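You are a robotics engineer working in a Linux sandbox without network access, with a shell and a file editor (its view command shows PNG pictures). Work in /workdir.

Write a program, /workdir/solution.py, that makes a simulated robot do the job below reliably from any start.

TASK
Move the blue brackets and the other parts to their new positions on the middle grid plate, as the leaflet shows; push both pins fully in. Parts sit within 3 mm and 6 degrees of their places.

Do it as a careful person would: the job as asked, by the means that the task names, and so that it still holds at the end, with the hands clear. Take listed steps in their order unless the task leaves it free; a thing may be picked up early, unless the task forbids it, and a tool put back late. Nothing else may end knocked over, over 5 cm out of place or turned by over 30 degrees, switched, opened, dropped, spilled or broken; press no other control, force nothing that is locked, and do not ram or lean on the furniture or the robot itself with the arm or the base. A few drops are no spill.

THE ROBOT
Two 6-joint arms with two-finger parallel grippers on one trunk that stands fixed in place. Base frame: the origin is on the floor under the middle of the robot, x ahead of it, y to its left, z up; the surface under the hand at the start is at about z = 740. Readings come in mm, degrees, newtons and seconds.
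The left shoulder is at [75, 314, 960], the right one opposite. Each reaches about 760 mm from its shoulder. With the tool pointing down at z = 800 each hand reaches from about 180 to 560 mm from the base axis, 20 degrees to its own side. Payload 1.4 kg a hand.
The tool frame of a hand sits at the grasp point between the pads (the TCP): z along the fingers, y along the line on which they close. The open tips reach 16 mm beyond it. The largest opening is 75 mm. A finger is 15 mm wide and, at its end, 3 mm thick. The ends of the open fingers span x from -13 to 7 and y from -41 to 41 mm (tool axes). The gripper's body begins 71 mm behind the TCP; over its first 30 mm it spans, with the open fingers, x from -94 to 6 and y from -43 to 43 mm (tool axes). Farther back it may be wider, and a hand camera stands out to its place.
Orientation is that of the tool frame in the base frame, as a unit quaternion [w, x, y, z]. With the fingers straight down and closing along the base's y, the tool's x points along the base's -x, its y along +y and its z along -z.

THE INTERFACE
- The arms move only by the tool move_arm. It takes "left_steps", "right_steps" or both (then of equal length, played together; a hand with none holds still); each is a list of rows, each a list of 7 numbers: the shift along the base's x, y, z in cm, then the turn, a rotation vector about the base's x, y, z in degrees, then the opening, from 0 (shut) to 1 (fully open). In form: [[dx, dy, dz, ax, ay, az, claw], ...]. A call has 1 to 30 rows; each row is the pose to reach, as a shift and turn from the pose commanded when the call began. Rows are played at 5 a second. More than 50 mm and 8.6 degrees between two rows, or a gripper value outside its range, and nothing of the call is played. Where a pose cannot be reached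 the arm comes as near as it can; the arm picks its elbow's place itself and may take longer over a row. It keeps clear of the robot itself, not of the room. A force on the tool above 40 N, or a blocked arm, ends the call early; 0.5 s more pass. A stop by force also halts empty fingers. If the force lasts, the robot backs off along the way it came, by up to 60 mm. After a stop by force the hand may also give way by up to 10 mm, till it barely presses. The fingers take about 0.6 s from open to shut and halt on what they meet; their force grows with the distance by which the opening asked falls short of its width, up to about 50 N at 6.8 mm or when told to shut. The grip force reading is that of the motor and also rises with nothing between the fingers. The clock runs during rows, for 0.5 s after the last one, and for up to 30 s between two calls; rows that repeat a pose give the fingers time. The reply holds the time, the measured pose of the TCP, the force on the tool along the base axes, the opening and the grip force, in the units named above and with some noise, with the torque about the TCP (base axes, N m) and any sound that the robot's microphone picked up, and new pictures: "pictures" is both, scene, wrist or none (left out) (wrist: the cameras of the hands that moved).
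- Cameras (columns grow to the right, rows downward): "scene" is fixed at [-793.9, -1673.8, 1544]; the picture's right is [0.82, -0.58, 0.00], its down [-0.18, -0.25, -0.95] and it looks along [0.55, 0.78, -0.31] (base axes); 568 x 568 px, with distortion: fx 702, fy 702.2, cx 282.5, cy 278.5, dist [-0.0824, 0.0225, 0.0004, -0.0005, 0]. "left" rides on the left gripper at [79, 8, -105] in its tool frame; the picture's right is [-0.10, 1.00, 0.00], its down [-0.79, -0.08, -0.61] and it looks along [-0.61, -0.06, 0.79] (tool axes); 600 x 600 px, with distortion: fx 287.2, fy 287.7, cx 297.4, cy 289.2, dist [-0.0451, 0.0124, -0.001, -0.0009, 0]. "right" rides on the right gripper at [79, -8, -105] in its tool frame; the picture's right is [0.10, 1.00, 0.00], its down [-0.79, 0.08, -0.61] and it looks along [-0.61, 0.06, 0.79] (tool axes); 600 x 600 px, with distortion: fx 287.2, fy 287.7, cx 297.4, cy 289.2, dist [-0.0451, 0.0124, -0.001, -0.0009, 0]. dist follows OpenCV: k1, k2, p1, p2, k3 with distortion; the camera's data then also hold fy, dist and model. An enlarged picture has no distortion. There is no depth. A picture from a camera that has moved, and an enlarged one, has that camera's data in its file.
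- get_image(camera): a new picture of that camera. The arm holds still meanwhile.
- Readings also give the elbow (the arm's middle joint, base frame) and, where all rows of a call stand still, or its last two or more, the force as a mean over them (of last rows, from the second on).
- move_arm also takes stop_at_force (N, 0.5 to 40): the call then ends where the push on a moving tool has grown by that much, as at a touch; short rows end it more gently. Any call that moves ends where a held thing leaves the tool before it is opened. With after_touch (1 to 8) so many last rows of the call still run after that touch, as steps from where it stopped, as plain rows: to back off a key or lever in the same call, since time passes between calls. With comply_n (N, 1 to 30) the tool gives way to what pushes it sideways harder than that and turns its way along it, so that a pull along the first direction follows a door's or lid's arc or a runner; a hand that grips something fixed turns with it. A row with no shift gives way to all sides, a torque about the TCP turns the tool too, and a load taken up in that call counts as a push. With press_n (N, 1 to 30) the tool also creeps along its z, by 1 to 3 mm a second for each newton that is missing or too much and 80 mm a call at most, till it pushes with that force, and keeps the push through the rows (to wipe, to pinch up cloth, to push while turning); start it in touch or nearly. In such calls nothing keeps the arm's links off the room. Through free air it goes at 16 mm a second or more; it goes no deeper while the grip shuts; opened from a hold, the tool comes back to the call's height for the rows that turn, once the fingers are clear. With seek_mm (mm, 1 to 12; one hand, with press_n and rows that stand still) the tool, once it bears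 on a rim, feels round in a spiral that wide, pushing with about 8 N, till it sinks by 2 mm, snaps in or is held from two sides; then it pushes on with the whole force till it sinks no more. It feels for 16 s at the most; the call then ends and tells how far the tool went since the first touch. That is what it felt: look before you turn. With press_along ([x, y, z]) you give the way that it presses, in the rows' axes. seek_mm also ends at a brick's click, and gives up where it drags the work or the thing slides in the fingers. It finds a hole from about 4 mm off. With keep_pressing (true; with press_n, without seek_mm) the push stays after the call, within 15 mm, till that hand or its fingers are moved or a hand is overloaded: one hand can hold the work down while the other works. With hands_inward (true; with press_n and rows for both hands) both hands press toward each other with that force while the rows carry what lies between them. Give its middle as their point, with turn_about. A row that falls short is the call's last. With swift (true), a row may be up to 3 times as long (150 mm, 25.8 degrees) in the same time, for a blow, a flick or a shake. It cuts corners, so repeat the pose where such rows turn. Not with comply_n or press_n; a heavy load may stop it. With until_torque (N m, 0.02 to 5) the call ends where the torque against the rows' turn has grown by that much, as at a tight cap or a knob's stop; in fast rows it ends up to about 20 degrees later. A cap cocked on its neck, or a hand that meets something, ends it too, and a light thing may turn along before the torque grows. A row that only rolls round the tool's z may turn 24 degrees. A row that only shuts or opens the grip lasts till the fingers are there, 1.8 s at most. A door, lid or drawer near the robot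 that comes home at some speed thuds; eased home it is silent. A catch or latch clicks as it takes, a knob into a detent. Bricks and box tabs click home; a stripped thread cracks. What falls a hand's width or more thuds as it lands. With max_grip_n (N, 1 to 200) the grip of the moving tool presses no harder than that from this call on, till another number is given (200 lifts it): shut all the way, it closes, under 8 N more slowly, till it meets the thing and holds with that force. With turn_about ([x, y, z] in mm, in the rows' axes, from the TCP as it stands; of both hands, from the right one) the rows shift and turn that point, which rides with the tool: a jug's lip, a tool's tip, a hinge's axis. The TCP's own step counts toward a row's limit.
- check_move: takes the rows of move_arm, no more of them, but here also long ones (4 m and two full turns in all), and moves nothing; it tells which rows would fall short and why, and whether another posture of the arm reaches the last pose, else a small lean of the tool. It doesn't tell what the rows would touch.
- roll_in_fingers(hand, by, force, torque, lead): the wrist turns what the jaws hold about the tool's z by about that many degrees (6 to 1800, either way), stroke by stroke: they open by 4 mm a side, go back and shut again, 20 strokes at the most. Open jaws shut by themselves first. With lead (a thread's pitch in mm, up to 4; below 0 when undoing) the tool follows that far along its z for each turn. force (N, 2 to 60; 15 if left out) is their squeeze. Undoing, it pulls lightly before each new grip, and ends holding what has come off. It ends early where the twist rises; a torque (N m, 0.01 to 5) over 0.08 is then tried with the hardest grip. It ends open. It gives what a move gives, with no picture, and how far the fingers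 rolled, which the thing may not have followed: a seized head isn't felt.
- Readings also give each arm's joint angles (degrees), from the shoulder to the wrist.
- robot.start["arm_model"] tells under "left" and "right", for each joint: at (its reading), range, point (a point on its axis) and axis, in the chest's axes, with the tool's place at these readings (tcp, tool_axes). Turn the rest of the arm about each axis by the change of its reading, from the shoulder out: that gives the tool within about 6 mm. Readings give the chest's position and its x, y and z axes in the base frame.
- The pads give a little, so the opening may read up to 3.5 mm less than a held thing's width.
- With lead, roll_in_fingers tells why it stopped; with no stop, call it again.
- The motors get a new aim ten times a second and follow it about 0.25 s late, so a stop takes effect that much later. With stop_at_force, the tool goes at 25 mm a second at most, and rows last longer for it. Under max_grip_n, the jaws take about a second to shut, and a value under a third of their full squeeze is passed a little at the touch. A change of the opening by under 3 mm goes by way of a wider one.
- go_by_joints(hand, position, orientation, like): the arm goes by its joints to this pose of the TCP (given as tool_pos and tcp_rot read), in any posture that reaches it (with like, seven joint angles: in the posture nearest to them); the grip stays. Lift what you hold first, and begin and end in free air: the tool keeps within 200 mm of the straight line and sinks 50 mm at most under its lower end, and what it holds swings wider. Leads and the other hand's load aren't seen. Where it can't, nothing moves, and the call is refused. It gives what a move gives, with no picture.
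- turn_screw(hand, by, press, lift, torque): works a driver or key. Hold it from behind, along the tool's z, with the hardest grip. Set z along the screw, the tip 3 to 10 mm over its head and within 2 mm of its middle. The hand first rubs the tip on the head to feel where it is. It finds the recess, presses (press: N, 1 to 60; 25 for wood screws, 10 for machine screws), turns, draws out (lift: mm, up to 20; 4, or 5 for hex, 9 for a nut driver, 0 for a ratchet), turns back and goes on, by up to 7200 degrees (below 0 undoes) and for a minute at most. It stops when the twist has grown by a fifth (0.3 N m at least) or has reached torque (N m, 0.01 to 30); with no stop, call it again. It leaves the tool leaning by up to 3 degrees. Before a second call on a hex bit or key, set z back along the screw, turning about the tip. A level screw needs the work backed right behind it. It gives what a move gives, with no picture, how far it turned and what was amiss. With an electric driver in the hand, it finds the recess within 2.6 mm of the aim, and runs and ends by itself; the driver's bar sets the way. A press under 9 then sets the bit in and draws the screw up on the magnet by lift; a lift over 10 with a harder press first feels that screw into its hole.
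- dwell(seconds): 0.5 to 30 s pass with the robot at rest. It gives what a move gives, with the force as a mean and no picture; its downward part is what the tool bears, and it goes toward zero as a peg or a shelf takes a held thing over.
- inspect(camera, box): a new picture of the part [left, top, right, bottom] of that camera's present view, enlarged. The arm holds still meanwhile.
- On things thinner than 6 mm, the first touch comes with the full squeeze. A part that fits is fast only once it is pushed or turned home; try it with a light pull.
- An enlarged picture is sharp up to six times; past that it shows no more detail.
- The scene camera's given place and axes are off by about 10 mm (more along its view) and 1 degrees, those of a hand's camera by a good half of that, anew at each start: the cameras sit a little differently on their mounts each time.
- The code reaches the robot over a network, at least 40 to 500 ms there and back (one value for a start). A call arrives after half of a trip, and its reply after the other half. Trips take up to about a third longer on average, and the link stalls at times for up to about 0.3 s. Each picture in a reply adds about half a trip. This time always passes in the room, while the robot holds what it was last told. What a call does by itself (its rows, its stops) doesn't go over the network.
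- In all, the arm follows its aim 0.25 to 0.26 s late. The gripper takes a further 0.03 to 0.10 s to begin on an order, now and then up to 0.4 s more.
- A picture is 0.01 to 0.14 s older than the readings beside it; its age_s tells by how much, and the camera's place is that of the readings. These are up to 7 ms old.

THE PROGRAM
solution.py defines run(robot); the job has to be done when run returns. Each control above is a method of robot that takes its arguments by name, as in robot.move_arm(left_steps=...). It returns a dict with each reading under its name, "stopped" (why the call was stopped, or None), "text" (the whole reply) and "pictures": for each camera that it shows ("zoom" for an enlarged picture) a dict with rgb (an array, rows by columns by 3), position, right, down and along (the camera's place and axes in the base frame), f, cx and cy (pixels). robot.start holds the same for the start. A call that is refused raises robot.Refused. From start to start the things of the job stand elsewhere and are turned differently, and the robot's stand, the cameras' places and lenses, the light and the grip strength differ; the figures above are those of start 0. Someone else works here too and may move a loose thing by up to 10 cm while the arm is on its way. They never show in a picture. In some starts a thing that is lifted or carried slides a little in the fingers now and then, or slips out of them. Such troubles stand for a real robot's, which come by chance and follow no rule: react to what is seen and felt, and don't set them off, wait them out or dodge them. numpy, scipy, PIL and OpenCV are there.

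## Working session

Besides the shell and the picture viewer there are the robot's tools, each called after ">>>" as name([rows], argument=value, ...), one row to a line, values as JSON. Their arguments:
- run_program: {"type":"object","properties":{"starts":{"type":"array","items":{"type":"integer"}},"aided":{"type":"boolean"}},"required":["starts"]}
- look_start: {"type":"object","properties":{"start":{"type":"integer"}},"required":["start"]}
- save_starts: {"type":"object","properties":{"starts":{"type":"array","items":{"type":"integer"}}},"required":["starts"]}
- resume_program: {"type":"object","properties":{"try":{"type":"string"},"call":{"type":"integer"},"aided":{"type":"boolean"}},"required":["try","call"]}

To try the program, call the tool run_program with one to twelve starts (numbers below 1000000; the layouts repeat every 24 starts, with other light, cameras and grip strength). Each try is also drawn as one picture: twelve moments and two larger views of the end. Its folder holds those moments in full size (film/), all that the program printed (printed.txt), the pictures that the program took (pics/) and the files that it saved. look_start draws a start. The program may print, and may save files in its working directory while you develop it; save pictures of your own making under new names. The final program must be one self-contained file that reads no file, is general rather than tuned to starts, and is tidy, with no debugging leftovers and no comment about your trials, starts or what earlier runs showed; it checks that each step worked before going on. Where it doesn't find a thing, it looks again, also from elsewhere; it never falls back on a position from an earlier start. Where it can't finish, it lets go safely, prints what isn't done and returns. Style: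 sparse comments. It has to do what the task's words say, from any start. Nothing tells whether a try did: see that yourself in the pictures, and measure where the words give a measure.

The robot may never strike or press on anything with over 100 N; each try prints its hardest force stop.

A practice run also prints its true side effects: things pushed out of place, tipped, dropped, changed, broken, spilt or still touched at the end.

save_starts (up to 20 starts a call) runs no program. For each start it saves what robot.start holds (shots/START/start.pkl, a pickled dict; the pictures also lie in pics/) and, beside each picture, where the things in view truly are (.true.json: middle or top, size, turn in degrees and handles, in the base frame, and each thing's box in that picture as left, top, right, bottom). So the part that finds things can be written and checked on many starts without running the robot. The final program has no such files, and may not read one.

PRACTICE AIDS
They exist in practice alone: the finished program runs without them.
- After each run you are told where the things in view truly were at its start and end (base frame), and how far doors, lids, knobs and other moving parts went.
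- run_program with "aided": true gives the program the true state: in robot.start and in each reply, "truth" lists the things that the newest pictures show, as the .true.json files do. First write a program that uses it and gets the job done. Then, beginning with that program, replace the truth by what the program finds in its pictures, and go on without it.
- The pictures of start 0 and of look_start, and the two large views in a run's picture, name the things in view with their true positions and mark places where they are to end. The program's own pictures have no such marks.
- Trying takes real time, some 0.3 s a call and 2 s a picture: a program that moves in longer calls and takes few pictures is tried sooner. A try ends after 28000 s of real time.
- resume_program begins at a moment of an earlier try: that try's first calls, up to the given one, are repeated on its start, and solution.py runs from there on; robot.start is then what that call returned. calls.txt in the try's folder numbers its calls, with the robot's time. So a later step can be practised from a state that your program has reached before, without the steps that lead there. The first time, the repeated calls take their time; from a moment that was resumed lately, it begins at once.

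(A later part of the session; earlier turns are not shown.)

```bash
cd /workdir; ls; wc -l src/*; cat opt.py; cat build.py; cat devtail.py
```

```text
build.py
devlib.py
devtail.py
dims.py
dl.py
drops1.pkl
drops2.pkl
ed.py
exp1.py
exp2.py
fing.py
fix.pkl
kin.py
lab.py
lag.py
lag_13_left.npy
lag_13_right.npy
lag_14_left.npy
lag_14_right.npy
lg.sh
loc.pkl
mm.py
mont.py
o.png
o1.txt
o2.jpg
o2.png
o2.txt
opt.py
pics
runs
shots
snap
solution.py
src
src_v1
src_v2
start0
t1.py
t10.py
t11.py
t12.py
t13.py
t14.py
t15.py
t16.py
t17.py
t18.py
t19.py
t2.py
t20.py
t21.py
t3.py
t4.py
t5.py
t6.py
t7.py
t8.py
t9.py
v1.py
v2.py
v3.py
v4.py
v5.py
v6.py
v7.py
v8.py
views.pkl
vis0.py
w1.py
w2.py
w2b.py
w3.py
w4.py
w5.py
w6.py
w7.py
   76 src/a_head.py
  117 src/b_shapes.py
   61 src/c_view.py
  144 src/d_fit.py
   56 src/e_models.py
  174 src/f_arm.py
  149 src/g_hand.py
  226 src/h_plan.py
  126 src/i_find.py
  317 src/j_bench.py
  178 src/k_hands.py
  138 src/m_job.py
 1762 total
OPT.update(drops={'link': 2, 'first pin': 1, 'second pin': 1, 'strip': 2}, late=0.55)
import glob,sys,re
src=''.join(open(f).read() for f in sorted(glob.glob('/workdir/src/[a-z]_*.py')))
if len(sys.argv)>1:
    out=src+open('/workdir/devtail.py').read()+open(sys.argv[1]).read()
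else:
    out=''.join(l for l in src.splitlines(True) if not l.rstrip().endswith('#dev')).rstrip()+'\n'
open('/workdir/solution.py','w').write(out)
compile(out,'solution.py','exec');print(len(out.splitlines()),'lines')
import pickle, time, traceback
np.set_printoptions(precision=1, suppress=True, linewidth=170)
LOG = []
SHOTS = []
KEPT = []
OPT = dict(only=None, drops={}, shots=True, keep=True)
def log(*a):
    LOG.append(' '.join(str(x) for x in a))
def dump_view(v):
    return dict(rgb=v.rgb.astype(np.uint8), f=v.f, c=v.c, dist=v.dist, T=v.T, cov=v.cov, white=v.white, tool=v.hand.T, hand=v.hand.model[0].points[:, 1].max())
def keep(tag, job, part, T, views):
    if OPT['keep'] and views:
        truth = job.robot.truth
        pickle.dump(dict(tag=tag, part=part.name, T=T, last=part.T, views=[dump_view(v) for v in views], plates=[p.T for p in job.plates], truth=truth,
                         parts={p.name: (p.T, p.seated) for p in job.parts}, rests={k: r.T for k, r in job.rests.items()}), open(f'k{len(KEPT):03d}_{tag}.pkl', 'wb'))
        LOG.append(f'   [kept {len(KEPT)} {tag}]'); KEPT.append(1)
def shot(job, view):
    if not OPT['shots']: return
    im = (255 * (view.rgb / 255) ** .7).astype(np.uint8)
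    im = cv2.resize(im, None, fx=1.5, fy=1.5, interpolation=cv2.INTER_CUBIC)
    o = Outline(view, job.plates + job.parts, [view.hand] + [r for k, r in job.rests.items() if k == 'giver'], np.zeros(3), 5)
    if len(o.uv):
        off, w = o.measure(view, 2.5)
        for p, f, ww in zip(o.uv, off, w):
            q = (p + .5) * 1.5 - .5
            cv2.circle(im, (int(q[0] * 16), int(q[1] * 16)), 10, (0, 255, 0) if ww > 0 and abs(f) < .8 else (255, 0, 255), -1, cv2.LINE_AA, 4)
    im = np.ascontiguousarray(im[::-1, ::-1, ::-1])
    SHOTS.append(1)
    cv2.putText(im, str(len(SHOTS)), (160, 230), 0, 1, (255, 255, 255), 2)
    cv2.imwrite(f's{len(SHOTS):03d}.jpg', im, [1, 88])
    LOG[-1] += f' [shot {len(SHOTS)}]'
def describe(g, T, target):
    tool = T @ g.taking
    to = 'lay down' if target is None else f'MEET {target.taker.hand} w{target.grasp.width} at {apply(target.grasp.holding, PAD)}' if isinstance(target, Meeting) else str(target[:3, 3])
    return f"c{g.cost:.1f} w{g.width} at{apply(g.taking, PAD)} from {T[:3, 3]} z{tool[:3, 2]} tilt{np.degrees(np.arcsin(tool[2, 1])):.0f} to {to}"
def skip(job, goal):
    job.robot.job, job.robot.goal = job, goal
    return OPT['only'] is not None and goal.name not in OPT['only']
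class Spy:
    """Logs calls; with OPT['drops'] it lets go of a carried part on purpose, to test the recovery."""
    def __init__(s, robot):
        s.robot, s.start, s.Refused, s.calls, s.truth, s.job, s.goal = robot, robot.start, robot.Refused, [], None, None, None
        s.rng = np.random.default_rng(int(abs(robot.start['left_tool_pos'][0]) * 10 + abs(robot.start['right_tool_pos'][1]) * 1000) + OPT.get('seed', 0))
    def __getattr__(s, name):
        def call(**kw):
            if name == 'move_arm' and s.job and OPT['drops'].get(s.goal.name, 0) > 0:
                for arm in s.job.arms:
                    rows = kw.get(arm.hand + '_steps')
                    if rows and arm.held and len(rows) > 5 and rows[0][6] == 0 and (norm(np.array(rows[-1][:3])) > 5 or s.rng.random() < .25):
                        OPT['drops'][s.goal.name] -= 1
                        k = int(s.rng.integers(max(2, int(OPT.get('late', 0) * min(len(rows), 23))), min(len(rows), 23)))
                        rows = [list(r) for r in rows[:k]] + [list(rows[k - 1]) for _ in range(7)]
                        for r in rows[k - 1:k + 2]: r[6] = min((arm.width + 9) / 75, 1)
                        r = s.robot.move_arm(**{arm.hand + '_steps': rows}, pictures='none')
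                        r = dict(r, stopped='test drop'); s.calls.append((name, kw, r, []))
                        LOG.append(f'   !! call {len(s.calls)} TEST DROP at {r[arm.hand + "_tool_pos"]} w {r[arm.hand + "_gripper_width"]}')
                        return r
            r = getattr(s.robot, name)(**kw)
            if r.get('truth'): s.truth = r['truth']
            s.calls.append((name, kw, {k: v for k, v in r.items() if k != 'pictures'}, list(r.get('pictures', {}))))
            if r.get('stopped') or 'heard' in r['text'] or 'sound' in r['text'] or 'out of reach' in r['text']:
                LOG.append(f'   !! call {len(s.calls)} ' + str(r.get('stopped'))[:150] + ' | ' + ' '.join(l for l in r['text'].split('\n') if 'heard' in l or 'sound' in l or 'out of reach' in l)[:200])
            return r
        return call
plain_run = run
def run(robot):
    spy = Spy(robot)
    try:
        plain_run(spy)
    except Exception:
        traceback.print_exc(); LOG.append(traceback.format_exc())
    finally:
        open('log.txt', 'w').write('\n'.join(LOG) + '\n')
        pickle.dump(spy.calls, open('calls.pkl', 'wb'))
```

```bash
cd /workdir; cat src/a_head.py src/b_shapes.py src/c_view.py src/d_fit.py
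```

```text
"""Rebuilds the test fixture on the middle grid plate, guided by the hand cameras.

Poses are 4x4 matrices in mm. The hole grids fix where a camera truly is; parts are
found by fitting their outlines to the edges in its picture.
"""
import itertools
from collections import namedtuple
from functools import cached_property, lru_cache

import cv2
import numpy as np
from scipy.spatial import ConvexHull
from scipy.spatial.transform import Rotation

PITCH = 50.0
TABLE = 740.0
EYE = 23.1
WIDEST = 75.0
ATTEMPTS = 10
WORKSPACE = (200, -620), (800, 620)
PARKING, HANDOVER = 3.0, 6.0
LEAST_BEND = 25.0
EASE = 3.0
JOINTS = [0, 1, 3, 4, 5, 6]
MEETING = np.array([400.0, 0, 880])
PAD = np.array([-1.5, 0, 10])
UP = np.array([0.0, 0.0, 1.0])


# ---------------------------------------------------------------- poses

def pose(p=(0, 0, 0), turn=(0, 0, 0)):
    T = np.eye(4)
    T[:3, :3] = cv2.Rodrigues(np.radians(np.array(turn, float)))[0]
    T[:3, 3] = p
    return T


def inv(T):
    out = np.eye(4)
    out[:3, :3] = T[:3, :3].T
    out[:3, 3] = -T[:3, :3].T @ T[:3, 3]
    return out


def apply(T, P):
    return np.asarray(P, float) @ T[:3, :3].T + T[:3, 3]


def nudge(T, d):
    """Shifts by d[:3] and turns by d[3:] degrees about the pose's origin, in base axes."""
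    out = pose(T[:3, 3] + d[:3], d[3:] if len(d) > 3 else (0, 0, 0))
    out[:3, :3] = out[:3, :3] @ T[:3, :3]
    return out


def gap(A, B):
    """The nudge that takes B to A."""
    turn = Rotation.from_matrix(A[:3, :3] @ B[:3, :3].T).as_rotvec(degrees=True)
    return np.r_[A[:3, 3] - B[:3, 3], turn]


def norm(v):
    return np.linalg.norm(v, axis=-1)


def unit(v):
    return v / np.maximum(norm(v), 1e-9)[..., None]


def spread(sigmas, T=None):
    """Covariance of a pose from its sigmas along T's axes, or along the base's."""
    A = np.kron(np.eye(2), np.eye(3) if T is None else T[:3, :3])
    return A @ np.diag(np.square(np.array(sigmas, float))) @ A.T


# ---------------------------------------------------------------- shapes

def trace(ends, inner, eye, step):
    """Points along edges, their outward normals, and points that must be in sight for them."""
    run = ends[:, 1] - ends[:, 0]
    total = np.r_[0, np.cumsum(norm(run))]
    s = np.arange(step / 2, total[-1], step)
    i = np.searchsorted(total, s) - 1
    P = ends[i, 0] + unit(run[i]) * (s - total[i])[:, None]
    N = unit(np.cross(run[i], P - eye))
    N *= np.sign(((P - inner) * N).sum(1))[:, None]
    return P, N, P + 0.3 * N + 1.2 * unit(eye - P)


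class Solid:
    """A convex piece: its face planes, and its edges with the two faces at each."""
    tone = 0

    def __init__(self, points, drawn=True):
        hull = ConvexHull(points)
        self.drawn = drawn
        self.points = hull.points[hull.vertices]
        self.centre = self.points.mean(0)
        self.radius = norm(self.points - self.centre).max()
        _, first, face = np.unique(np.round(hull.equations, 3) + 0.0, axis=0,
                                   return_index=True, return_inverse=True)
        face = face.ravel()
        self.planes = hull.equations[first]
        edges = np.array([(*np.delete(hull.simplices[i], k), face[i], face[j])
                          for i, row in enumerate(hull.neighbors) for k, j in enumerate(row)
                          if face[i] < face[j]])
        self.ends = hull.points[edges[:, :2]]
        self.faces = edges[:, 2:]

    def depth(self, P):
        """Signed distance of points, below zero inside."""
        return (P @ self.planes[:, :3].T + self.planes[:, 3]).max(-1)

    def blocks(self, eye, P, grow):
        a = self.planes[:, :3] @ eye + self.planes[:, 3] - grow
        b = (P - eye) @ self.planes[:, :3].T
        b[np.abs(b) < 1e-9] = 1e-9
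        t = -a / b
        enter = np.where(b < 0, t, 0).max(1)
        leave = np.where(b > 0, t, 1).min(1)
        return enter < np.minimum(leave, 1)

    def outline(self, eye, step):
        front = self.planes[:, :3] @ eye + self.planes[:, 3] > 0
        return trace(self.ends[front[self.faces[:, 0]] != front[self.faces[:, 1]]], self.centre, eye, step)


class Wire:
    """A run of edges that is always seen as a silhouette."""
    drawn, tone = True, 0

    def __init__(self, points):
        self.centre = points.mean(0)
        self.ends = np.stack([points[:-1], points[1:]], 1)

    def outline(self, eye, step):
        return trace(self.ends, self.centre, eye, step)


class Ring:
    """A disc or a chamfered bore in a face; tone is -1 if darker inside, 1 if lighter."""
    drawn = True

    def __init__(self, centre, radius, tone=0, chamfer=0.0, axis=UP):
        self.centre, self.axis = np.array(centre, float), np.array(axis, float)
        self.radius, self.tone, self.chamfer = radius, tone, chamfer
        u = unit(np.cross(self.axis, (1.0, 0.1, 0.2)))
        self.plane = np.array([u, np.cross(self.axis, u)])

    def outline(self, eye, step):
        out = arc(1, int(np.clip(9 * self.radius / step, 6, 24))) @ self.plane
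        sight = unit(eye - self.centre)
        rise = sight @ self.axis
        rim = self.centre + (self.radius + self.chamfer) * out
        P = np.where((out @ sight > rise)[:, None], rim, rim - self.chamfer * (out + self.axis))
        N = unit(np.cross(np.cross(self.axis, out), P - eye))
        N *= np.sign((N * out).sum(1))[:, None]
        seen = slice(None if rise > 0.3 else 0)
        return P[seen], N[seen], rim[seen] + 0.4 * self.axis


def bevel(profile, lo, hi, c):
    """A convex outline drawn out from lo to hi along z, with chamfered rims."""
    profile = np.array(profile, float)
    side = unit(np.roll(profile, -1, 0) - profile)
    out = np.c_[side[:, 1], -side[:, 0]]
    out *= np.sign(((profile - profile.mean(0)) * out).sum(1))[:, None]
    both = out + np.roll(out, 1, 0)
    inner = profile - c * both / (both * out).sum(1)[:, None]
    return np.vstack([np.c_[ring, np.full(len(ring), z)] for ring, z in
                      ((inner, lo), (profile, lo + c), (profile, hi - c), (inner, hi))])


def arc(r, n=24, lo=0.0, hi=360.0):
    a = np.radians(np.linspace(lo, hi, n, endpoint=hi - lo < 360))
    return r * np.c_[np.cos(a), np.sin(a)]


def slab(length, width, lo, hi, corner=1.5, c=0.6):
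    centres = np.array([(1, 1), (-1, 1), (-1, -1), (1, -1)]) * (length / 2 - corner, width / 2 - corner)
    profile = np.vstack([p + arc(corner, 3, 90 * k, 90 * k + 90) for k, p in enumerate(centres)])
    return bevel(profile, lo, hi, c)


def lathe(*radius_at_z, n=20):
    return np.vstack([np.c_[arc(r, n), np.full(n, z)] for r, z in radius_at_z])


def box(x, y, z):
    return np.array(list(itertools.product(x, y, z)), float)


# ---------------------------------------------------------------- pictures

class View:
    """One picture with its lens, and the pose from which it is believed to be taken."""

    def __init__(self, picture):
        self.rgb = np.asarray(picture["rgb"], np.float32)
        self.smooth = cv2.GaussianBlur(self.rgb, (0, 0), 0.6)
        self.f = np.array([picture["f"], picture.get("fy", picture["f"])], float)
        self.c = np.array([picture["cx"], picture["cy"]], float)
        self.dist = np.array(picture.get("dist", np.zeros(5)), float)
        axes = np.array([picture["right"], picture["down"], picture["along"]], float).T
        self.read = pose(picture["position"])
        self.read[:3, :3] = Rotation.from_matrix(axes).as_matrix()
        self.T = self.read

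    @cached_property
    def edge_distance(self):
        """For each of eight edge directions, how far every pixel is from such an edge."""
        lifted = cv2.GaussianBlur(np.sqrt(self.rgb + 6) * 160, (0, 0), 1.0)
        gx, gy = cv2.Sobel(lifted, -1, 1, 0), cv2.Sobel(lifted, -1, 0, 1)
        best = np.hypot(gx, gy).argmax(2)[..., None]
        gx, gy = (np.take_along_axis(g, best, 2)[..., 0] for g in (gx, gy))
        edges = cv2.Canny(gx.astype(np.int16), gy.astype(np.int16), 130, 230, L2gradient=True) > 0
        angle = np.arctan2(gy, gx) * 8 / np.pi
        return np.stack([cv2.distanceTransform(np.uint8(~edges | (np.abs((angle - k + 4) % 8 - 4) > 1.1)),
                                               cv2.DIST_L2, 3) for k in range(8)])

    @property
    def eye(self):
        return self.T[:3, 3]

    def project(self, P):
        X = (P - self.eye) @ self.T[:3, :3]
        z = np.maximum(X[..., 2], 1e-3)
        x, y = np.clip(X[..., 0] / z, -2, 2), np.clip(X[..., 1] / z, -2, 2)
        k1, k2, p1, p2, k3 = self.dist
        r = x * x + y * y
        g = 1 + r * (k1 + r * (k2 + r * k3))
        return np.stack([x * g + 2 * p1 * x * y + p2 * (r + 2 * x * x),
                         y * g + p1 * (r + 2 * y * y) + 2 * p2 * x * y], -1) * self.f + self.c

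    def inside(self, uv, margin=3):
        size = np.array(self.rgb.shape[1::-1])
        return ((uv > margin) & (uv < size - 1 - margin)).all(-1)

    def rays(self, uv):
        K = np.array([[self.f[0], 0, self.c[0]], [0, self.f[1], self.c[1]], [0, 0, 1]])
        xy = cv2.undistortPoints(np.array(uv, float).reshape(-1, 1, 2), K, self.dist).reshape(-1, 2)
        return unit(np.c_[xy, np.ones(len(xy))] @ self.T[:3, :3].T)

    def on_level(self, uv, z):
        rays = self.rays(uv)
        return self.eye + rays * ((z - self.eye[2]) / np.minimum(rays[:, 2], -0.02))[:, None]

    def sample(self, uv, image=None):
        uv = uv.astype(np.float32)
        return cv2.remap(self.smooth if image is None else image, uv[..., 0], uv[..., 1],
                         cv2.INTER_LINEAR, borderMode=cv2.BORDER_REPLICATE)


# ---------------------------------------------------------------- fitting outlines to edges

class Thing:
    """A model (solids and rings) at a pose; grow widens what it is taken to hide."""

    def __init__(self, name, model, T, grow=0.0):
        self.name, self.model, self.T, self.grow = name, model, T, grow
        self.solids = [piece for piece in model if isinstance(piece, Solid)]

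    @cached_property
    def radius(self):
        return max(norm(solid.points).max() for solid in self.solids)

    def at(self, T):
        return Thing(self.name, self.model, T, self.grow)

    def hides(self, eye, P, grow):
        back = inv(self.T)
        eye, P = apply(back, eye), apply(back, P)
        sight = unit(P - eye)
        hidden = np.zeros(len(P), bool)
        for solid in self.solids:
            near = norm(np.cross(solid.centre - eye, sight)) < solid.radius + 2 * grow
            if near.any():
                hidden[near] |= solid.blocks(eye, P[near], grow)
        return hidden

    def depth(self, P, within=15.0):
        P = apply(inv(self.T), P)
        depth = np.full(len(P), float(within))
        for solid in self.solids:
            near = norm(P - solid.centre) < solid.radius + within
            if near.any():
                depth[near] = np.minimum(depth[near], solid.depth(P[near]))
        return depth


class Outline:
    """The visible edge points of some things, and how a nudge about pivot moves them."""

    def __init__(self, view, things, others, pivot, step):
        rows, owners = [np.zeros((0, 10))], [np.zeros(0, int)]
        for k, thing in enumerate(things):
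            eye = apply(inv(thing.T), view.eye)
            for piece in thing.model:
                if piece.drawn:
                    P, N, lit = piece.outline(eye, max(step * norm(piece.centre - eye) / view.f[0], 0.5))
                    rows.append(np.c_[apply(thing.T, P), N @ thing.T[:3, :3].T, apply(thing.T, lit),
                                      np.full(len(P), piece.tone)])
                    owners.append(np.full(len(P), k))
        rows, owners = np.vstack(rows), np.concatenate(owners)
        keep = view.inside(view.project(rows[:, :3]), 5) & ((rows[:, :3] - view.eye) @ view.T[:3, 2] > 25)
        for thing, grow in [(t, 0.0) for t in things] + [(t, t.grow) for t in others]:
            keep[keep] = ~thing.hides(view.eye, rows[keep, 6:9], grow)
        self.P, N, self.tone, self.owner = rows[keep, :3], rows[keep, 3:6], rows[keep, 9], owners[keep]
        self.uv = view.project(self.P)
        by_shift = np.stack([view.project(self.P + 0.1 * e) - self.uv for e in np.eye(3)], -1) / 0.1
        self.motion = np.concatenate([by_shift, np.radians(np.cross((self.P - pivot)[:, None], by_shift))], -1)
        along = unit(np.einsum("nij,nj->ni", by_shift, np.cross(N, self.P - view.eye)))
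        across = along[:, ::-1] * (1, -1)
        scale = np.einsum("ni,nij,nj->n", across, by_shift, N)
        self.normal, self.scale = across * np.sign(scale)[:, None], np.abs(scale)
        self.J = np.einsum("ni,nij->nj", self.normal, self.motion)

    def search(self, view, cov, centre):
        """Beam search for the nudge that lays the points on edges of their direction."""
        pick = np.linspace(0, len(self.uv) - 1, min(len(self.uv), 220)).astype(int)
        L = np.linalg.cholesky(cov + 1e-9 * np.eye(6))
        A = (self.motion[pick] @ L).reshape(-1, 6)
        _, reach, axes = np.linalg.svd(A, full_matrices=False)
        reach, L, A = reach / np.sqrt(len(pick)), L @ axes.T, (A @ axes.T).astype(np.float32)
        uv = (self.uv[pick] + self.motion[pick] @ centre).astype(np.float32)
        bins = np.round(np.arctan2(self.normal[pick, 1], self.normal[pick, 0]) * 8 / np.pi).astype(int) % 8
        distance = view.edge_distance
        rng = np.random.default_rng(0)
        tolerance = np.clip(reach[0] / 5, 1.5, 7)
        z = 1.3 * rng.standard_normal((5000 if reach[0] > 10 else 1500, 6))
        while True:
            at = uv + (z.astype(np.float32) @ A.T).reshape(len(z), -1, 2) + 0.5
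            d = distance[bins, at[..., 1].astype(int).clip(0, distance.shape[1] - 1),
                         at[..., 0].astype(int).clip(0, distance.shape[2] - 1)]
            score = (1 / (1 + (d / tolerance) ** 2)).mean(1) - 0.004 * (z ** 2).sum(1)
            if tolerance < 1.2:
                return centre + L @ z[score.argmax()]
            best = z[np.argsort(-score)[:40]]
            jitter = np.minimum(0.6 * tolerance / np.maximum(reach, 1e-6), 0.6)
            z = np.vstack([best, (best + jitter * rng.standard_normal((45, *best.shape))).reshape(-1, 6)])
            tolerance *= 0.72

    def measure(self, view, span):
        """Offset of the best edge along each normal in pixels, and its weight."""
        s = np.arange(-span - 1, span + 1.01, 0.5)
        line = self.uv[:, None] + s[:, None] * self.normal[:, None]
        side = 0.8 * self.normal[:, None, ::-1] * (1, -1)
        profile = (view.sample(line - side) + view.sample(line) + view.sample(line + side)) / 3
        change = profile[:, 2:] - profile[:, :-2]
        strength = norm(change) * (self.tone[:, None] * change.sum(2) <= 0)
        a, b, c = strength[:, :-2], strength[:, 1:-1], strength[:, 2:]
        merit = b * ((b >= a) & (b > c)) * np.exp(-0.5 * (s[2:-2] / (0.7 * span)) ** 2)
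        n, k = np.arange(len(merit)), merit.argmax(1)
        a, b, c = a[n, k], b[n, k], c[n, k]
        offset = s[2:-2][k] + 0.25 * (a - c) / np.minimum(a - 2 * b + c, -1e-6) * (merit[n, k] > 0)
        contrast = b / np.sqrt(profile.mean((1, 2)) + 6) * (merit[n, k] > 0)
        return offset, np.clip((contrast - 0.3) / 0.9, 0, 1)


class Fit:
    """Moves things as one body, within cov about pivot, till their outlines lie on edges."""

    def __init__(self, view, things, others, pivot, cov, step=5.0):
        self.move, self.support, self.info = np.eye(4), 0.0, np.zeros((6, 6))
        self.shares = np.zeros(len(things))
        self.cov, self.nudge, d = cov, np.zeros(6), np.zeros(6)
        prior, frame = np.linalg.inv(cov + 1e-9 * np.eye(6)), pose(pivot)
        left = cov
        for span in (None, None, 3.0, 2.0, 2.0):
            moved = [t.at(self.move @ t.T) for t in things]
            outline = Outline(view, moved, others, pivot + d[:3], step)
            self.count = len(outline.uv)
            if self.count < 12:
                self.move, self.support = np.eye(4), 0.0
                return
            if span is None:
                if np.einsum("ni,ij,nj->n", outline.J, left, outline.J).mean() < 1.5:
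                    continue
                change, left = outline.search(view, left, np.zeros(6)), cov / 25
            else:
                offset, weight = outline.measure(view, span)
                sigma = np.hypot(0.3, 0.2 * outline.scale)
                change = np.zeros(6)
                for _ in range(5):
                    miss = (offset - outline.J @ change) / sigma
                    w = weight / sigma ** 2 / (1 + (miss / span) ** 2) ** 2 * min(1, (25 / self.count) ** 0.7)
                    self.info = outline.J.T * w @ outline.J
                    change = np.linalg.solve(self.info + prior, outline.J.T @ (w * offset) - prior @ d)
                hits = (weight > 0) & (np.abs(miss) < 2.8)
                self.support = hits.mean()
                self.shares = (np.bincount(outline.owner, hits, len(things))
                               / np.maximum(np.bincount(outline.owner, None, len(things)), 8))
            d = gap(nudge(nudge(frame, d), change), frame)
            self.move = nudge(frame, d) @ inv(frame)
        self.nudge, self.cov = d, np.linalg.inv(self.info + prior)
```

```bash
cd /workdir; cat src/e_models.py src/f_arm.py src/g_hand.py
```

```text
# ---------------------------------------------------------------- the kit (origin at the seat, x along the part)

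def grid(nx, ny):
    return box(np.arange(nx) - (nx - 1) / 2, np.arange(ny) - (ny - 1) / 2, [0]) * PITCH


def peg(x):
    return Solid(lathe((4, 0), (4, -7), (2.6, -10), n=12) + (x, 0, 0))


def plate_model(nx, ny):
    return [Solid(slab(nx * PITCH - 0.2, ny * PITCH - 0.2, -20, 0, 4, 0.8)),
            *(Ring(p, 4.2, -1, 1.2) for p in grid(nx, ny))]


def riser_model():
    return [Solid(slab(74, 28, 0, 20, 2)), peg(-25), peg(25), *(Ring((x, 0, 20), 4.1, -1, 1.2) for x in (-25, 25))]


def bracket_model():
    profile = np.vstack([[(-17, 7), (17, 7)], arc(14, 13, 5, 175) + (0, EYE)])
    lugs = [Solid(bevel(profile, y, y + 7, 0.5)[:, [0, 2, 1]]) for y in (-14, 7)]
    return [Solid(slab(70, 28, 0, 9, 2)), *lugs, peg(-25), peg(25), *(Ring((x, 0, 9.2), 4, 1) for x in (-25, 25))]


def pillar_model():
    return [Solid(lathe((9.4, 0), (10, 0.6), (10, 17.6), (9.4, 18.2), n=28)),
            Solid(lathe((3, 17), (3, 24.5), (1.5, 27), n=12)), peg(0)]


def link_model():
    return [Solid(slab(180, 26, -6, 6, 4)[:, [0, 2, 1]] + (0, 0, 13)),
            *(Ring((x, 6 * side, 13), 7, 0, 1.2, (0, side, 0)) for x in (-36, -12, 12, 36) for side in (-1, 1))]


def strip_model():
    return [Solid(slab(130, 50, 0, 6, 3, 0.4)), *(Ring((x, 0, 6), 3.6, 0, 1) for x in (-50, 50))]


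def pin_model():
    """Its origin is under the head, and x runs to the tip."""
    return [Solid(lathe((7.3, -16), (8, -15.3), (8, -0.5), (7.5, 0))[:, [2, 0, 1]]),
            Solid(lathe((4, -1), (4, 31), (1.8, 38), n=12)[:, [2, 0, 1]])]


def cradle_model():
    """The room that the cradle may take up to either side of one of its pins."""
    rails = [Solid(box(x, y, (4, top)), drawn=False) for x, top in (((7, 15), 19), ((29, 37), 23))
             for y in ((-69, -4.5), (4.5, 69))]
    return [Solid(box((-16.5, 39.5), (-69, 69), (0, 7)), drawn=False), *rails]


HOLE = Solid(lathe((6.5, 0), (6.5, -0.5), n=10))
TRUNK = Thing("trunk", [Solid(box((-200, 185), (-400, 400), (-120, 120)), drawn=False)], pose(TABLE * UP))


# ---------------------------------------------------------------- the arms

class Chain:
    """Kinematics of one arm: a turret, three pitch joints and a two-axis wrist."""

    def __init__(self, start, hand):
        model = start["arm_model"][hand]
        chest = pose(start["chest position"])
        chest[:3, :3] = Rotation.from_matrix(np.array(start["chest axes"]).T).as_matrix()
        self.at, self.range = np.array(model["at"])[JOINTS], np.array(model["range"])[JOINTS]
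        self.points = P = apply(chest, np.array(model["point"])[JOINTS])
        self.axes = unit(np.array(model["axis"])[JOINTS] @ chest[:3, :3].T)
        tool = pose(model["tcp"])
        tool[:3, :3] = Rotation.from_matrix(np.array(model["tool_axes"]).T).as_matrix()
        self.tool = chest @ tool
        wrist = P[5] + self.axes[5] * ((P[4] - P[5]) @ self.axes[5])
        self.wrist = apply(inv(self.tool), wrist)
        self.shoulder = np.array([norm(P[1, :2] - P[0, :2]), P[1, 2]])
        self.links = norm(np.diff([P[1], P[2], P[3], wrist], axis=0))
        out = unit(P[1] - P[0]) * (1, 1, 0)
        side = np.cross(UP, out)
        self.sense = np.sign((self.axes * [UP, side, side, side, out, self.tool[:3, 2]]).sum(1))
        self.zero = np.zeros(6)
        self.zero = self.at - self.solve(self.tool)

    def forward(self, q):
        """The tool's pose, and the joints' points and axes."""
        T, points, axes = np.eye(4), [], []
        for point, axis, angle in zip(self.points, self.axes, q - self.at):
            points.append(apply(T, point))
            axes.append(T[:3, :3] @ axis)
            T = T @ pose(point, axis * angle) @ pose(-point)
        return T @ self.tool, np.array(points), np.array(axes)

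    def solve(self, T, bend=0.0):
        """Joint angles with the elbow up; the tool is drawn in till the elbow has that bend."""
        wrist, x, z = apply(T, self.wrist), T[:3, 0], T[:3, 2]
        dx, dy = wrist[:2] - self.points[0, :2]
        out = np.array([dx, dy, 0]) / np.hypot(dx, dy)
        side = np.array([-out[1], out[0], 0])
        hang = np.arctan2(z @ out, -z[2])
        upper, fore, last = self.links
        r = np.hypot(dx, dy) - last * np.sin(hang) - self.shoulder[0]
        h = wrist[2] + last * np.cos(hang) - self.shoulder[1]
        span = upper ** 2 + fore ** 2 + 2 * upper * fore * np.cos(np.radians(bend))
        r = min(r, np.sqrt(max(span - h * h, 0)))
        elbow = np.arccos(np.clip((r * r + h * h - upper ** 2 - fore ** 2) / (2 * upper * fore), -1, 1))
        pitch = np.arctan2(r, h) - np.arctan2(fore * np.sin(elbow), upper + fore * np.cos(elbow))
        axis = out * np.cos(hang) + UP * np.sin(hang)
        return self.zero + self.sense * np.degrees([
            np.arctan2(dy, dx), pitch, elbow, np.pi - hang - pitch - elbow,
            np.arcsin(np.clip(z @ side, -1, 1)), np.arctan2(axis @ T[:3, 1], -axis @ x)])

    def slack(self, q):
        """Degrees to spare before a joint nears its limit or the elbow is nearly straight."""
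        return min((q - self.range[:, 0]).min() - 4, (self.range[:, 1] - q).min() - 4, (q[2] - self.zero[2] - LEAST_BEND) / 2)

    def within(self, q, margin):
        return np.clip(q, self.range[:, 0] + margin, self.range[:, 1] - margin)


class Arm:
    """One arm, with a Kalman filter on how its true pose differs from its readings.

    The state holds joint offsets, sag under gravity, shifts of the base and of the tool,
    and a passing error per joint. Backlash is followed from the way each joint last turned.
    """
    SIGMA = np.r_[2, 1.5, 1.5, 2, 2, 2, [0.8] * 6, 11, 11, 5, 1.5, 1.5, 1.5, 0.4, 0.4, 0.4]
    PASSING = np.array([0.08, 0.08, 0.12, 0.25, 0.2, 0.15])
    BACKLASH = np.array([0.115, 0.04, 0, 0, 0.04, 0.03])

    def __init__(self, robot, hand):
        self.robot, self.hand, self.chain = robot, hand, Chain(robot.start, hand)
        self.state, self.cov = np.zeros(27), np.diag(np.r_[self.SIGMA, self.PASSING] ** 2)
        self.lash, self.lag, self.q = np.zeros(6), np.zeros(6), self.chain.at
        self.take(robot.start)
        self.side = 1 if hand == "left" else -1
        self.home = pose((270, 440 * self.side, 980)) @ tool_turn(0, 0)
        self.aim, self.opening = self.read, WIDEST
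        self.mount = inv(self.read) @ View(robot.start["pictures"][hand]).read
        self.mount_cov = spread([3, 3, 7, 0.4, 0.4, 0.4], self.mount)
        self.held = self.held_width = self.grip = self.grip_cov = self.white = None

    def take(self, reply):
        self.read = pose(reply[self.hand + "_tool_pos"])
        self.read[:3, :3] = Rotation.from_quat(np.roll(reply[self.hand + "_tcp_rot"], -1)).as_matrix()
        self.width = reply[self.hand + "_gripper_width"]
        self.force = np.array(reply[self.hand + "_contact_force"])
        q = self.chain.solve(self.read)
        turned, self.q = q - self.q, q
        self.lash = np.clip(self.lash - turned, -self.BACKLASH, self.BACKLASH)
        kept = np.exp(-0.1 - norm(turned) / 25)
        fade = np.r_[np.ones(21), np.full(6, kept)]
        self.state *= fade
        self.cov = self.cov * np.outer(fade, fade) + np.diag(np.r_[np.zeros(21), self.PASSING ** 2 * (1 - kept ** 2)])

    def effect(self, q):
        """How the state shifts and turns the tool at these joint angles."""
        T, points, axes = self.chain.forward(q)
        J = np.vstack([np.radians(np.cross(axes, T[:3, 3] - points)).T, axes.T])
        lever = (axes * np.cross(UP, apply(T, (-40, 0, -90)) - points)).sum(1) / 400
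        return np.hstack([J, J * lever, np.eye(6)[:, :3], np.kron(np.eye(2), T[:3, :3]), J])

    def error(self, q, lash=0.0):
        H = self.effect(q)
        return H @ self.state + H[:, :6] @ (lash + np.zeros(6))

    @property
    def T(self):
        return nudge(self.read, self.error(self.q, self.lash))

    @property
    def doubt(self):
        H = self.effect(self.q)
        return H @ self.cov @ H.T

    def learn(self, true, cov):
        """Takes in a tool pose that was fitted with self.doubt as its prior."""
        H, doubt = self.effect(self.q), self.doubt
        gain = self.cov @ H.T @ np.linalg.inv(doubt)
        for _ in range(2):
            self.state += gain @ gap(true, self.T)
        self.cov -= gain @ (doubt - cov) @ gain.T

    def reading_for(self, T, rounds=2):
        read = T
        for _ in range(rounds):
            read = nudge(T, -self.error(self.chain.solve(read, LEAST_BEND / 2)))
        return read

    def play(self, aims, opening=None, picture=False, **options):
        """Plays commanded poses as rows; returns the reply of the last call."""
        self.opening = self.opening if opening is None else float(np.clip(opening, 0, WIDEST))
        for first in range(0, len(aims), 30):
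            part = aims[first:first + 30]
            rows = [[*map(float, gap(aim, self.aim) * (0.1, 0.1, 0.1, 1, 1, 1)), self.opening / WIDEST] for aim in part]
            shown = "wrist" if picture and first + 30 >= len(aims) else "none"
            reply = self.robot.move_arm(**{self.hand + "_steps": rows}, pictures=shown, **options)
            self.take(reply)
            self.aim = part[-1]
            if reply["stopped"] or "out of reach" in reply["text"]:
                self.aim = self.read
                break
        return reply

    def line(self, goal, step=8.0):
        d = gap(goal, self.aim)
        n = int(np.ceil(max(norm(d[:3]) / step, norm(d[3:]) / 4, 1)))
        return [nudge(self.aim, d * k / n) for k in range(1, n + 1)]

    def shift(self, d, step=8.0, **options):
        goal = nudge(self.aim, np.array(d, float))
        goal = self.chain.forward(self.chain.within(self.chain.solve(goal, LEAST_BEND - 7), 1))[0]
        return self.play(self.line(goal, step) + [goal], **options)

    def correct(self, T, pressing=(0, 0, 0), **options):
        """Moves the true tool to T, allowing for its mean lag, except for what comes of pressing that way."""
        lag, way = gap(self.aim, self.read), np.r_[pressing, 0, 0, 0]
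        self.lag += 0.5 * (lag - self.lag - way * (way @ (lag - self.lag)))
        return self.shift(gap(T, self.T) + self.lag - lag, **options)

    def unbend(self):
        """Goes by the joints to a higher pose well within their limits."""
        q = self.chain.within(self.chain.solve(nudge(self.read, 70 * UP), LEAST_BEND + 10), 12)
        T = self.chain.forward(q)[0]
        turn = np.roll(Rotation.from_matrix(T[:3, :3]).as_quat(), 1)
        self.take(self.robot.go_by_joints(hand=self.hand, position=T[:3, 3].tolist(), orientation=turn.tolist(),
                                          like=np.insert(q, 2, 0).tolist()))
        self.aim = T

    def snap(self):
        return View(self.robot.get_image(camera=self.hand)["pictures"][self.hand])


# ---------------------------------------------------------------- the gripper (tool axes)

FINGER = np.array([(16, -8.2, 3.2), (-8.3, -29, 7.4), (-34, -53, 18.1), (-47, -77, 25), (-56, -97, 30)])
FINGER_FRONT = 5.0
CAMERA_BOX = (73, 99), (-21, 21), (-134, -106)
WRIST_BOX = (-75, -13), (-30, 30), (-230, -130)


def tool_turn(yaw, lean, tilt=0.0):
    """The tool pointing down, leaning toward yaw with its camera behind."""
    return pose(turn=(0, 0, yaw)) @ pose(turn=(tilt, 0, 0)) @ pose(turn=(0, 180 - lean, 0))


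def finger_section(z, width, side):
    back, thick = (np.interp(-z, -FINGER[:, 0], FINGER[:, k]) for k in (1, 2))
    return back, side * width / 2, side * (width / 2 + thick)


def finger_edges(width):
    return [Wire(np.array([(5, 18.1, -34), (5, 7.4, -8.3), (5, 3.2, 16), (5, -0.5, 16), (-8.1, 0, 16), (-43.6, 0, -34)])
                 * (1, side, 1) + (0, side * width / 2, 0)) for side in (-1, 1)]


@lru_cache(None)
def hand_model(width, whole=False):
    """The fingers and the body that the hand's camera sees; if whole, the camera and the wrist too."""
    def section(z, side):
        back, inner, outer = finger_section(z, width, side)
        return box((back, FINGER_FRONT), (inner, outer), [z])

    pieces = [np.vstack([section(a, side), section(b, side)]) for side in (-1, 1) for a, b in ((16, -8.3), (-8.3, -56))]
    pieces.append(box((-97, 9), (-max(46, width / 2 + 33), max(46, width / 2 + 33)), (-130, -51)))
    if whole:
        pieces += [box(*CAMERA_BOX), box((9, 73), (-21, 21), (-150, -115)), box(*WRIST_BOX)]
    return [Solid(points, drawn=False) for points in pieces]


@lru_cache(None)
def hand_points(width):
    """Points on the fingers, the body and the camera, for clearance checks."""
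    points = [box(np.linspace(-97, 7, 7), np.linspace(-1, 1, 7) * max(44, width / 2 + 31), (-55, -87)),
              *(box(*(np.linspace(*ends, 3) for ends in size)) for size in (CAMERA_BOX, WRIST_BOX))]
    for z, side in itertools.product((16, 11, 5, -2, -9, -17, -25, -34, -47), (-1, 1)):
        back, inner, outer = finger_section(z, width, side)
        points.append(box(np.linspace(back, FINGER_FRONT, int((FINGER_FRONT - back) / 9) + 2), (inner, outer), [z]))
    return np.vstack(points)


# ---------------------------------------------------------------- grasps

Grasp = namedtuple("Grasp", "cost width opening taking holding")
Grasp.__doc__ = "The tool's pose on a part as it takes it, and once the part lies flat on the pads."
FLIPS = [(0, 0, 0), (0, 0, 180), (180, 0, 0), (0, 180, 0)]
ACROSS = {"x": pose(turn=(0, 0, 90)), "y": pose(), "z": pose(turn=(90, 0, 0))}


class Kind:
    """A sort of part: its shape and the grasps that it allows.

    sides is how low the fingertips go on it and where its flanks end; lead is the way out of
    its seat, mates are the points that meet the seat, turns the poses that look the same.
    pinches, as (axis, width, spots), are other places to take it by when it lies askew.
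    It is fed to its seat through the heights in feed, till it is less than down above it and
    less than play beside it; let go, it must lie within snug. Its first tinted solids have its colour.
    """

    def __init__(self, model, width, sides, lead, mates, pinches, shifts=(0,), tilts=(0,), turns=FLIPS[:2],
                 tinted=1, feed=(6, -2, -7, -12), down=0.9, play=2.5, snug=2.0):
        self.model, self.width, self.sides, self.pinches = model, width, sides, pinches
        self.feed, self.down, self.play, self.snug = feed, down, play, snug
        self.lead, self.mates = np.array(lead, float), np.array(mates, float)
        self.grasps = [Grasp(((lean - 8) / 28) ** 2 + ((shift - shifts[0]) / 28) ** 2 + abs(tilt) / 4 + 2 * (tilt != 0),
                             width, min(width + 18, WIDEST), self.upright(lean, shift, tilt), self.upright(lean, shift, 0))
                       for lean, shift, tilt in itertools.product(range(-35, 51, 5), shifts, tilts)]
        self.grasps.sort(key=lambda grasp: grasp.cost)
        solids = [piece for piece in model if isinstance(piece, Solid)]
        self.corners = np.vstack([solid.points for solid in solids])
        self.body = Solid(np.round(np.vstack([solid.points for solid in solids[:tinted]]))).points
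        self.points = np.vstack([np.linspace(a, b, int(norm(b - a) / 9) + 2) for solid in solids
                                 for a, b in solid.ends if norm(b - a) > 2.2])
        self.points = np.unique(np.round(self.points / 2) * 2, axis=0)
        self.centre = (self.corners.min(0) + self.corners.max(0)) / 2
        self.radius = norm(self.corners - self.centre).max()
        self.turns = [pose(self.centre, turn) @ pose(-self.centre) for turn in turns]

    def upright(self, lean, shift, tilt):
        G = tool_turn(0, lean, tilt)
        G[:3, 3] = (shift, 0, 0) - apply(G, PAD)
        G[2, 3] += self.sides[0] - apply(G, box((-8.2, 5), (-self.width / 2, self.width / 2), [16]))[:, 2].min()
        G[:3, 3] -= G[:3, 1] * (G[:3, 1] @ (G[:3, 3] - (shift, 0, np.mean(self.sides))))
        return G

    def apart(self, A, B):
        """How far the part's farthest point is from its place in B, taking equal poses as one."""
        return min(norm(apply(A @ turn, self.corners) - apply(B, self.corners)).max() for turn in self.turns)

    def meets(self, G, opening):
        hand, part = Thing("hand", hand_model(opening), G), Thing("part", self.model, inv(G))
        return hand.depth(self.points, 2).min() < -1 or part.depth(hand_points(opening), 2).min() < 1

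    def bearing(self, G, width):
        """The lesser of the areas in mm² by which the two pads bear on the part."""
        pads = [box(range(-7, 5, 2), [side * (width / 2 - 1)], range(15, -6, -2)) for side in (-1, 1)]
        return min(4 * (Thing("part", self.model, inv(G)).depth(pad, 1) < 0).sum() for pad in pads)

    @cached_property
    def all_grasps(self):
        grasps = list(self.grasps)
        for axis, width, spots in self.pinches:
            for spot, angle, flip, shallow in itertools.product(spots, range(0, 360, 15), (0, 180), (0, 3)):
                at = pose(spot) @ ACROSS[axis] @ pose(turn=(0, angle, 0)) @ pose(turn=(0, 0, flip))
                G = at @ pose(-PAD - shallow * UP)
                area = self.bearing(G, width)
                if area < 18 or self.meets(G, width + 3):
                    continue
                base = 1.8 + (60 / area) ** 2 + norm(spot - self.centre) / 30
                for margin, tilts in ((7, (0, 16)), (14, (0, 16)), (26, (31, 45))):
                    opening = min(width + margin, WIDEST)
                    if not self.meets(G, opening):
                        grasps += [Grasp(base + 4 * (opening < width + 8) + abs(tilt) / 8 + 5 * (abs(tilt) > 20),
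                                         width, opening, at @ pose(turn=(tilt, 0, 0)) @ inv(at) @ G, G)
                                   for tilt in np.union1d(tilts, np.negative(tilts))]
        return sorted(grasps, key=lambda grasp: grasp.cost)


TILTS = (0, -7, 7, -11, 11, -14, 14, -17, 17)
PEGS = [(-25, 0, -10), (25, 0, -10)]
BY_PEG = [("x", 8, [(25, 0, -6)]), ("y", 8, [(25, 0, -6)])]
RISER = Kind(riser_model(), 28, (5, 20), (0, 0, 10), PEGS,
             [("y", 28, [*box((0, 22), [0], (7, 13)), (33, 0, 10)]),
              ("z", 20, [*box((0, 11), (-6, 6), [10]), *box([0], (-12, 12), [10])]), *BY_PEG], (0, -12, 12), TILTS)
BRACKET = Kind(bracket_model(), 28, (7, 30), (0, 0, 10), PEGS,
               [("y", 28, [(0, 0, 12), (0, 0, 20), (0, 0, 29), (26, 0, 4.5)]), ("z", 9, box([29], (-11, 11), [4.5])),
                ("z", 37, box([0], (-9, 9), [18.5])), ("x", 29, box([0], (-9, 9), [22])),
                ("x", 70, box([0], (-6, 6), [4.5])), ("y", 7, [(0, 10.5, 31)]), *BY_PEG], tinted=3)
PILLAR = Kind(pillar_model(), 20, (3.5, 18), (0, 0, 10), [(0, 0, -10)],
              [("y", 20, box([0], [0], (3, 9, 15))), ("y", 8, [(0, 0, -6)]), ("y", 6, [(0, 0, 24)])],
              turns=[(0, 0, a) for a in range(0, 360, 15)])
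LINK = Kind(link_model(), 12, (9, 26), (0, 0, 28), [(-75, 0, 0), (75, 0, 0)],
            [("y", 12, box((0, 40, 70), [0], (9, 17))), ("z", 26, box((0, 25, 45, 70), (-1.5, 1.5), [13]))],
            (0, -12, 12, -24, 24, -34, 34), turns=FLIPS, feed=(23, 14, 7, 2.5, 2.5, 2.5, 2.5), down=4, play=1.6, snug=2.8)
STRIP = Kind(strip_model(), 50, (-6, 6), (0, 0, 9), [(-50, 0, 0), (50, 0, 0)],
             [("y", 50, box((0, 25, 48), [0], (3, 6.5))), ("z", 6, [*box((0, 35), (-15, 15), [3]), (52, 0, 3)])],
             (0, -15, 15, -30, 30, -45, 45), TILTS, turns=FLIPS)
PIN = Kind(pin_model(), 16, (-5, 5), (-38, 0, 0), [(38, 0, 0)],
           [("y", 16, [(-8, 0, 0)]), ("y", 8, box((12, 22), [0], [0]))], (-12.5,),
           turns=[(a, 0, 0) for a in range(0, 360, 10)], tinted=2, feed=(34, 26, 17, 8, 0, -7), down=4, snug=1.5)
```

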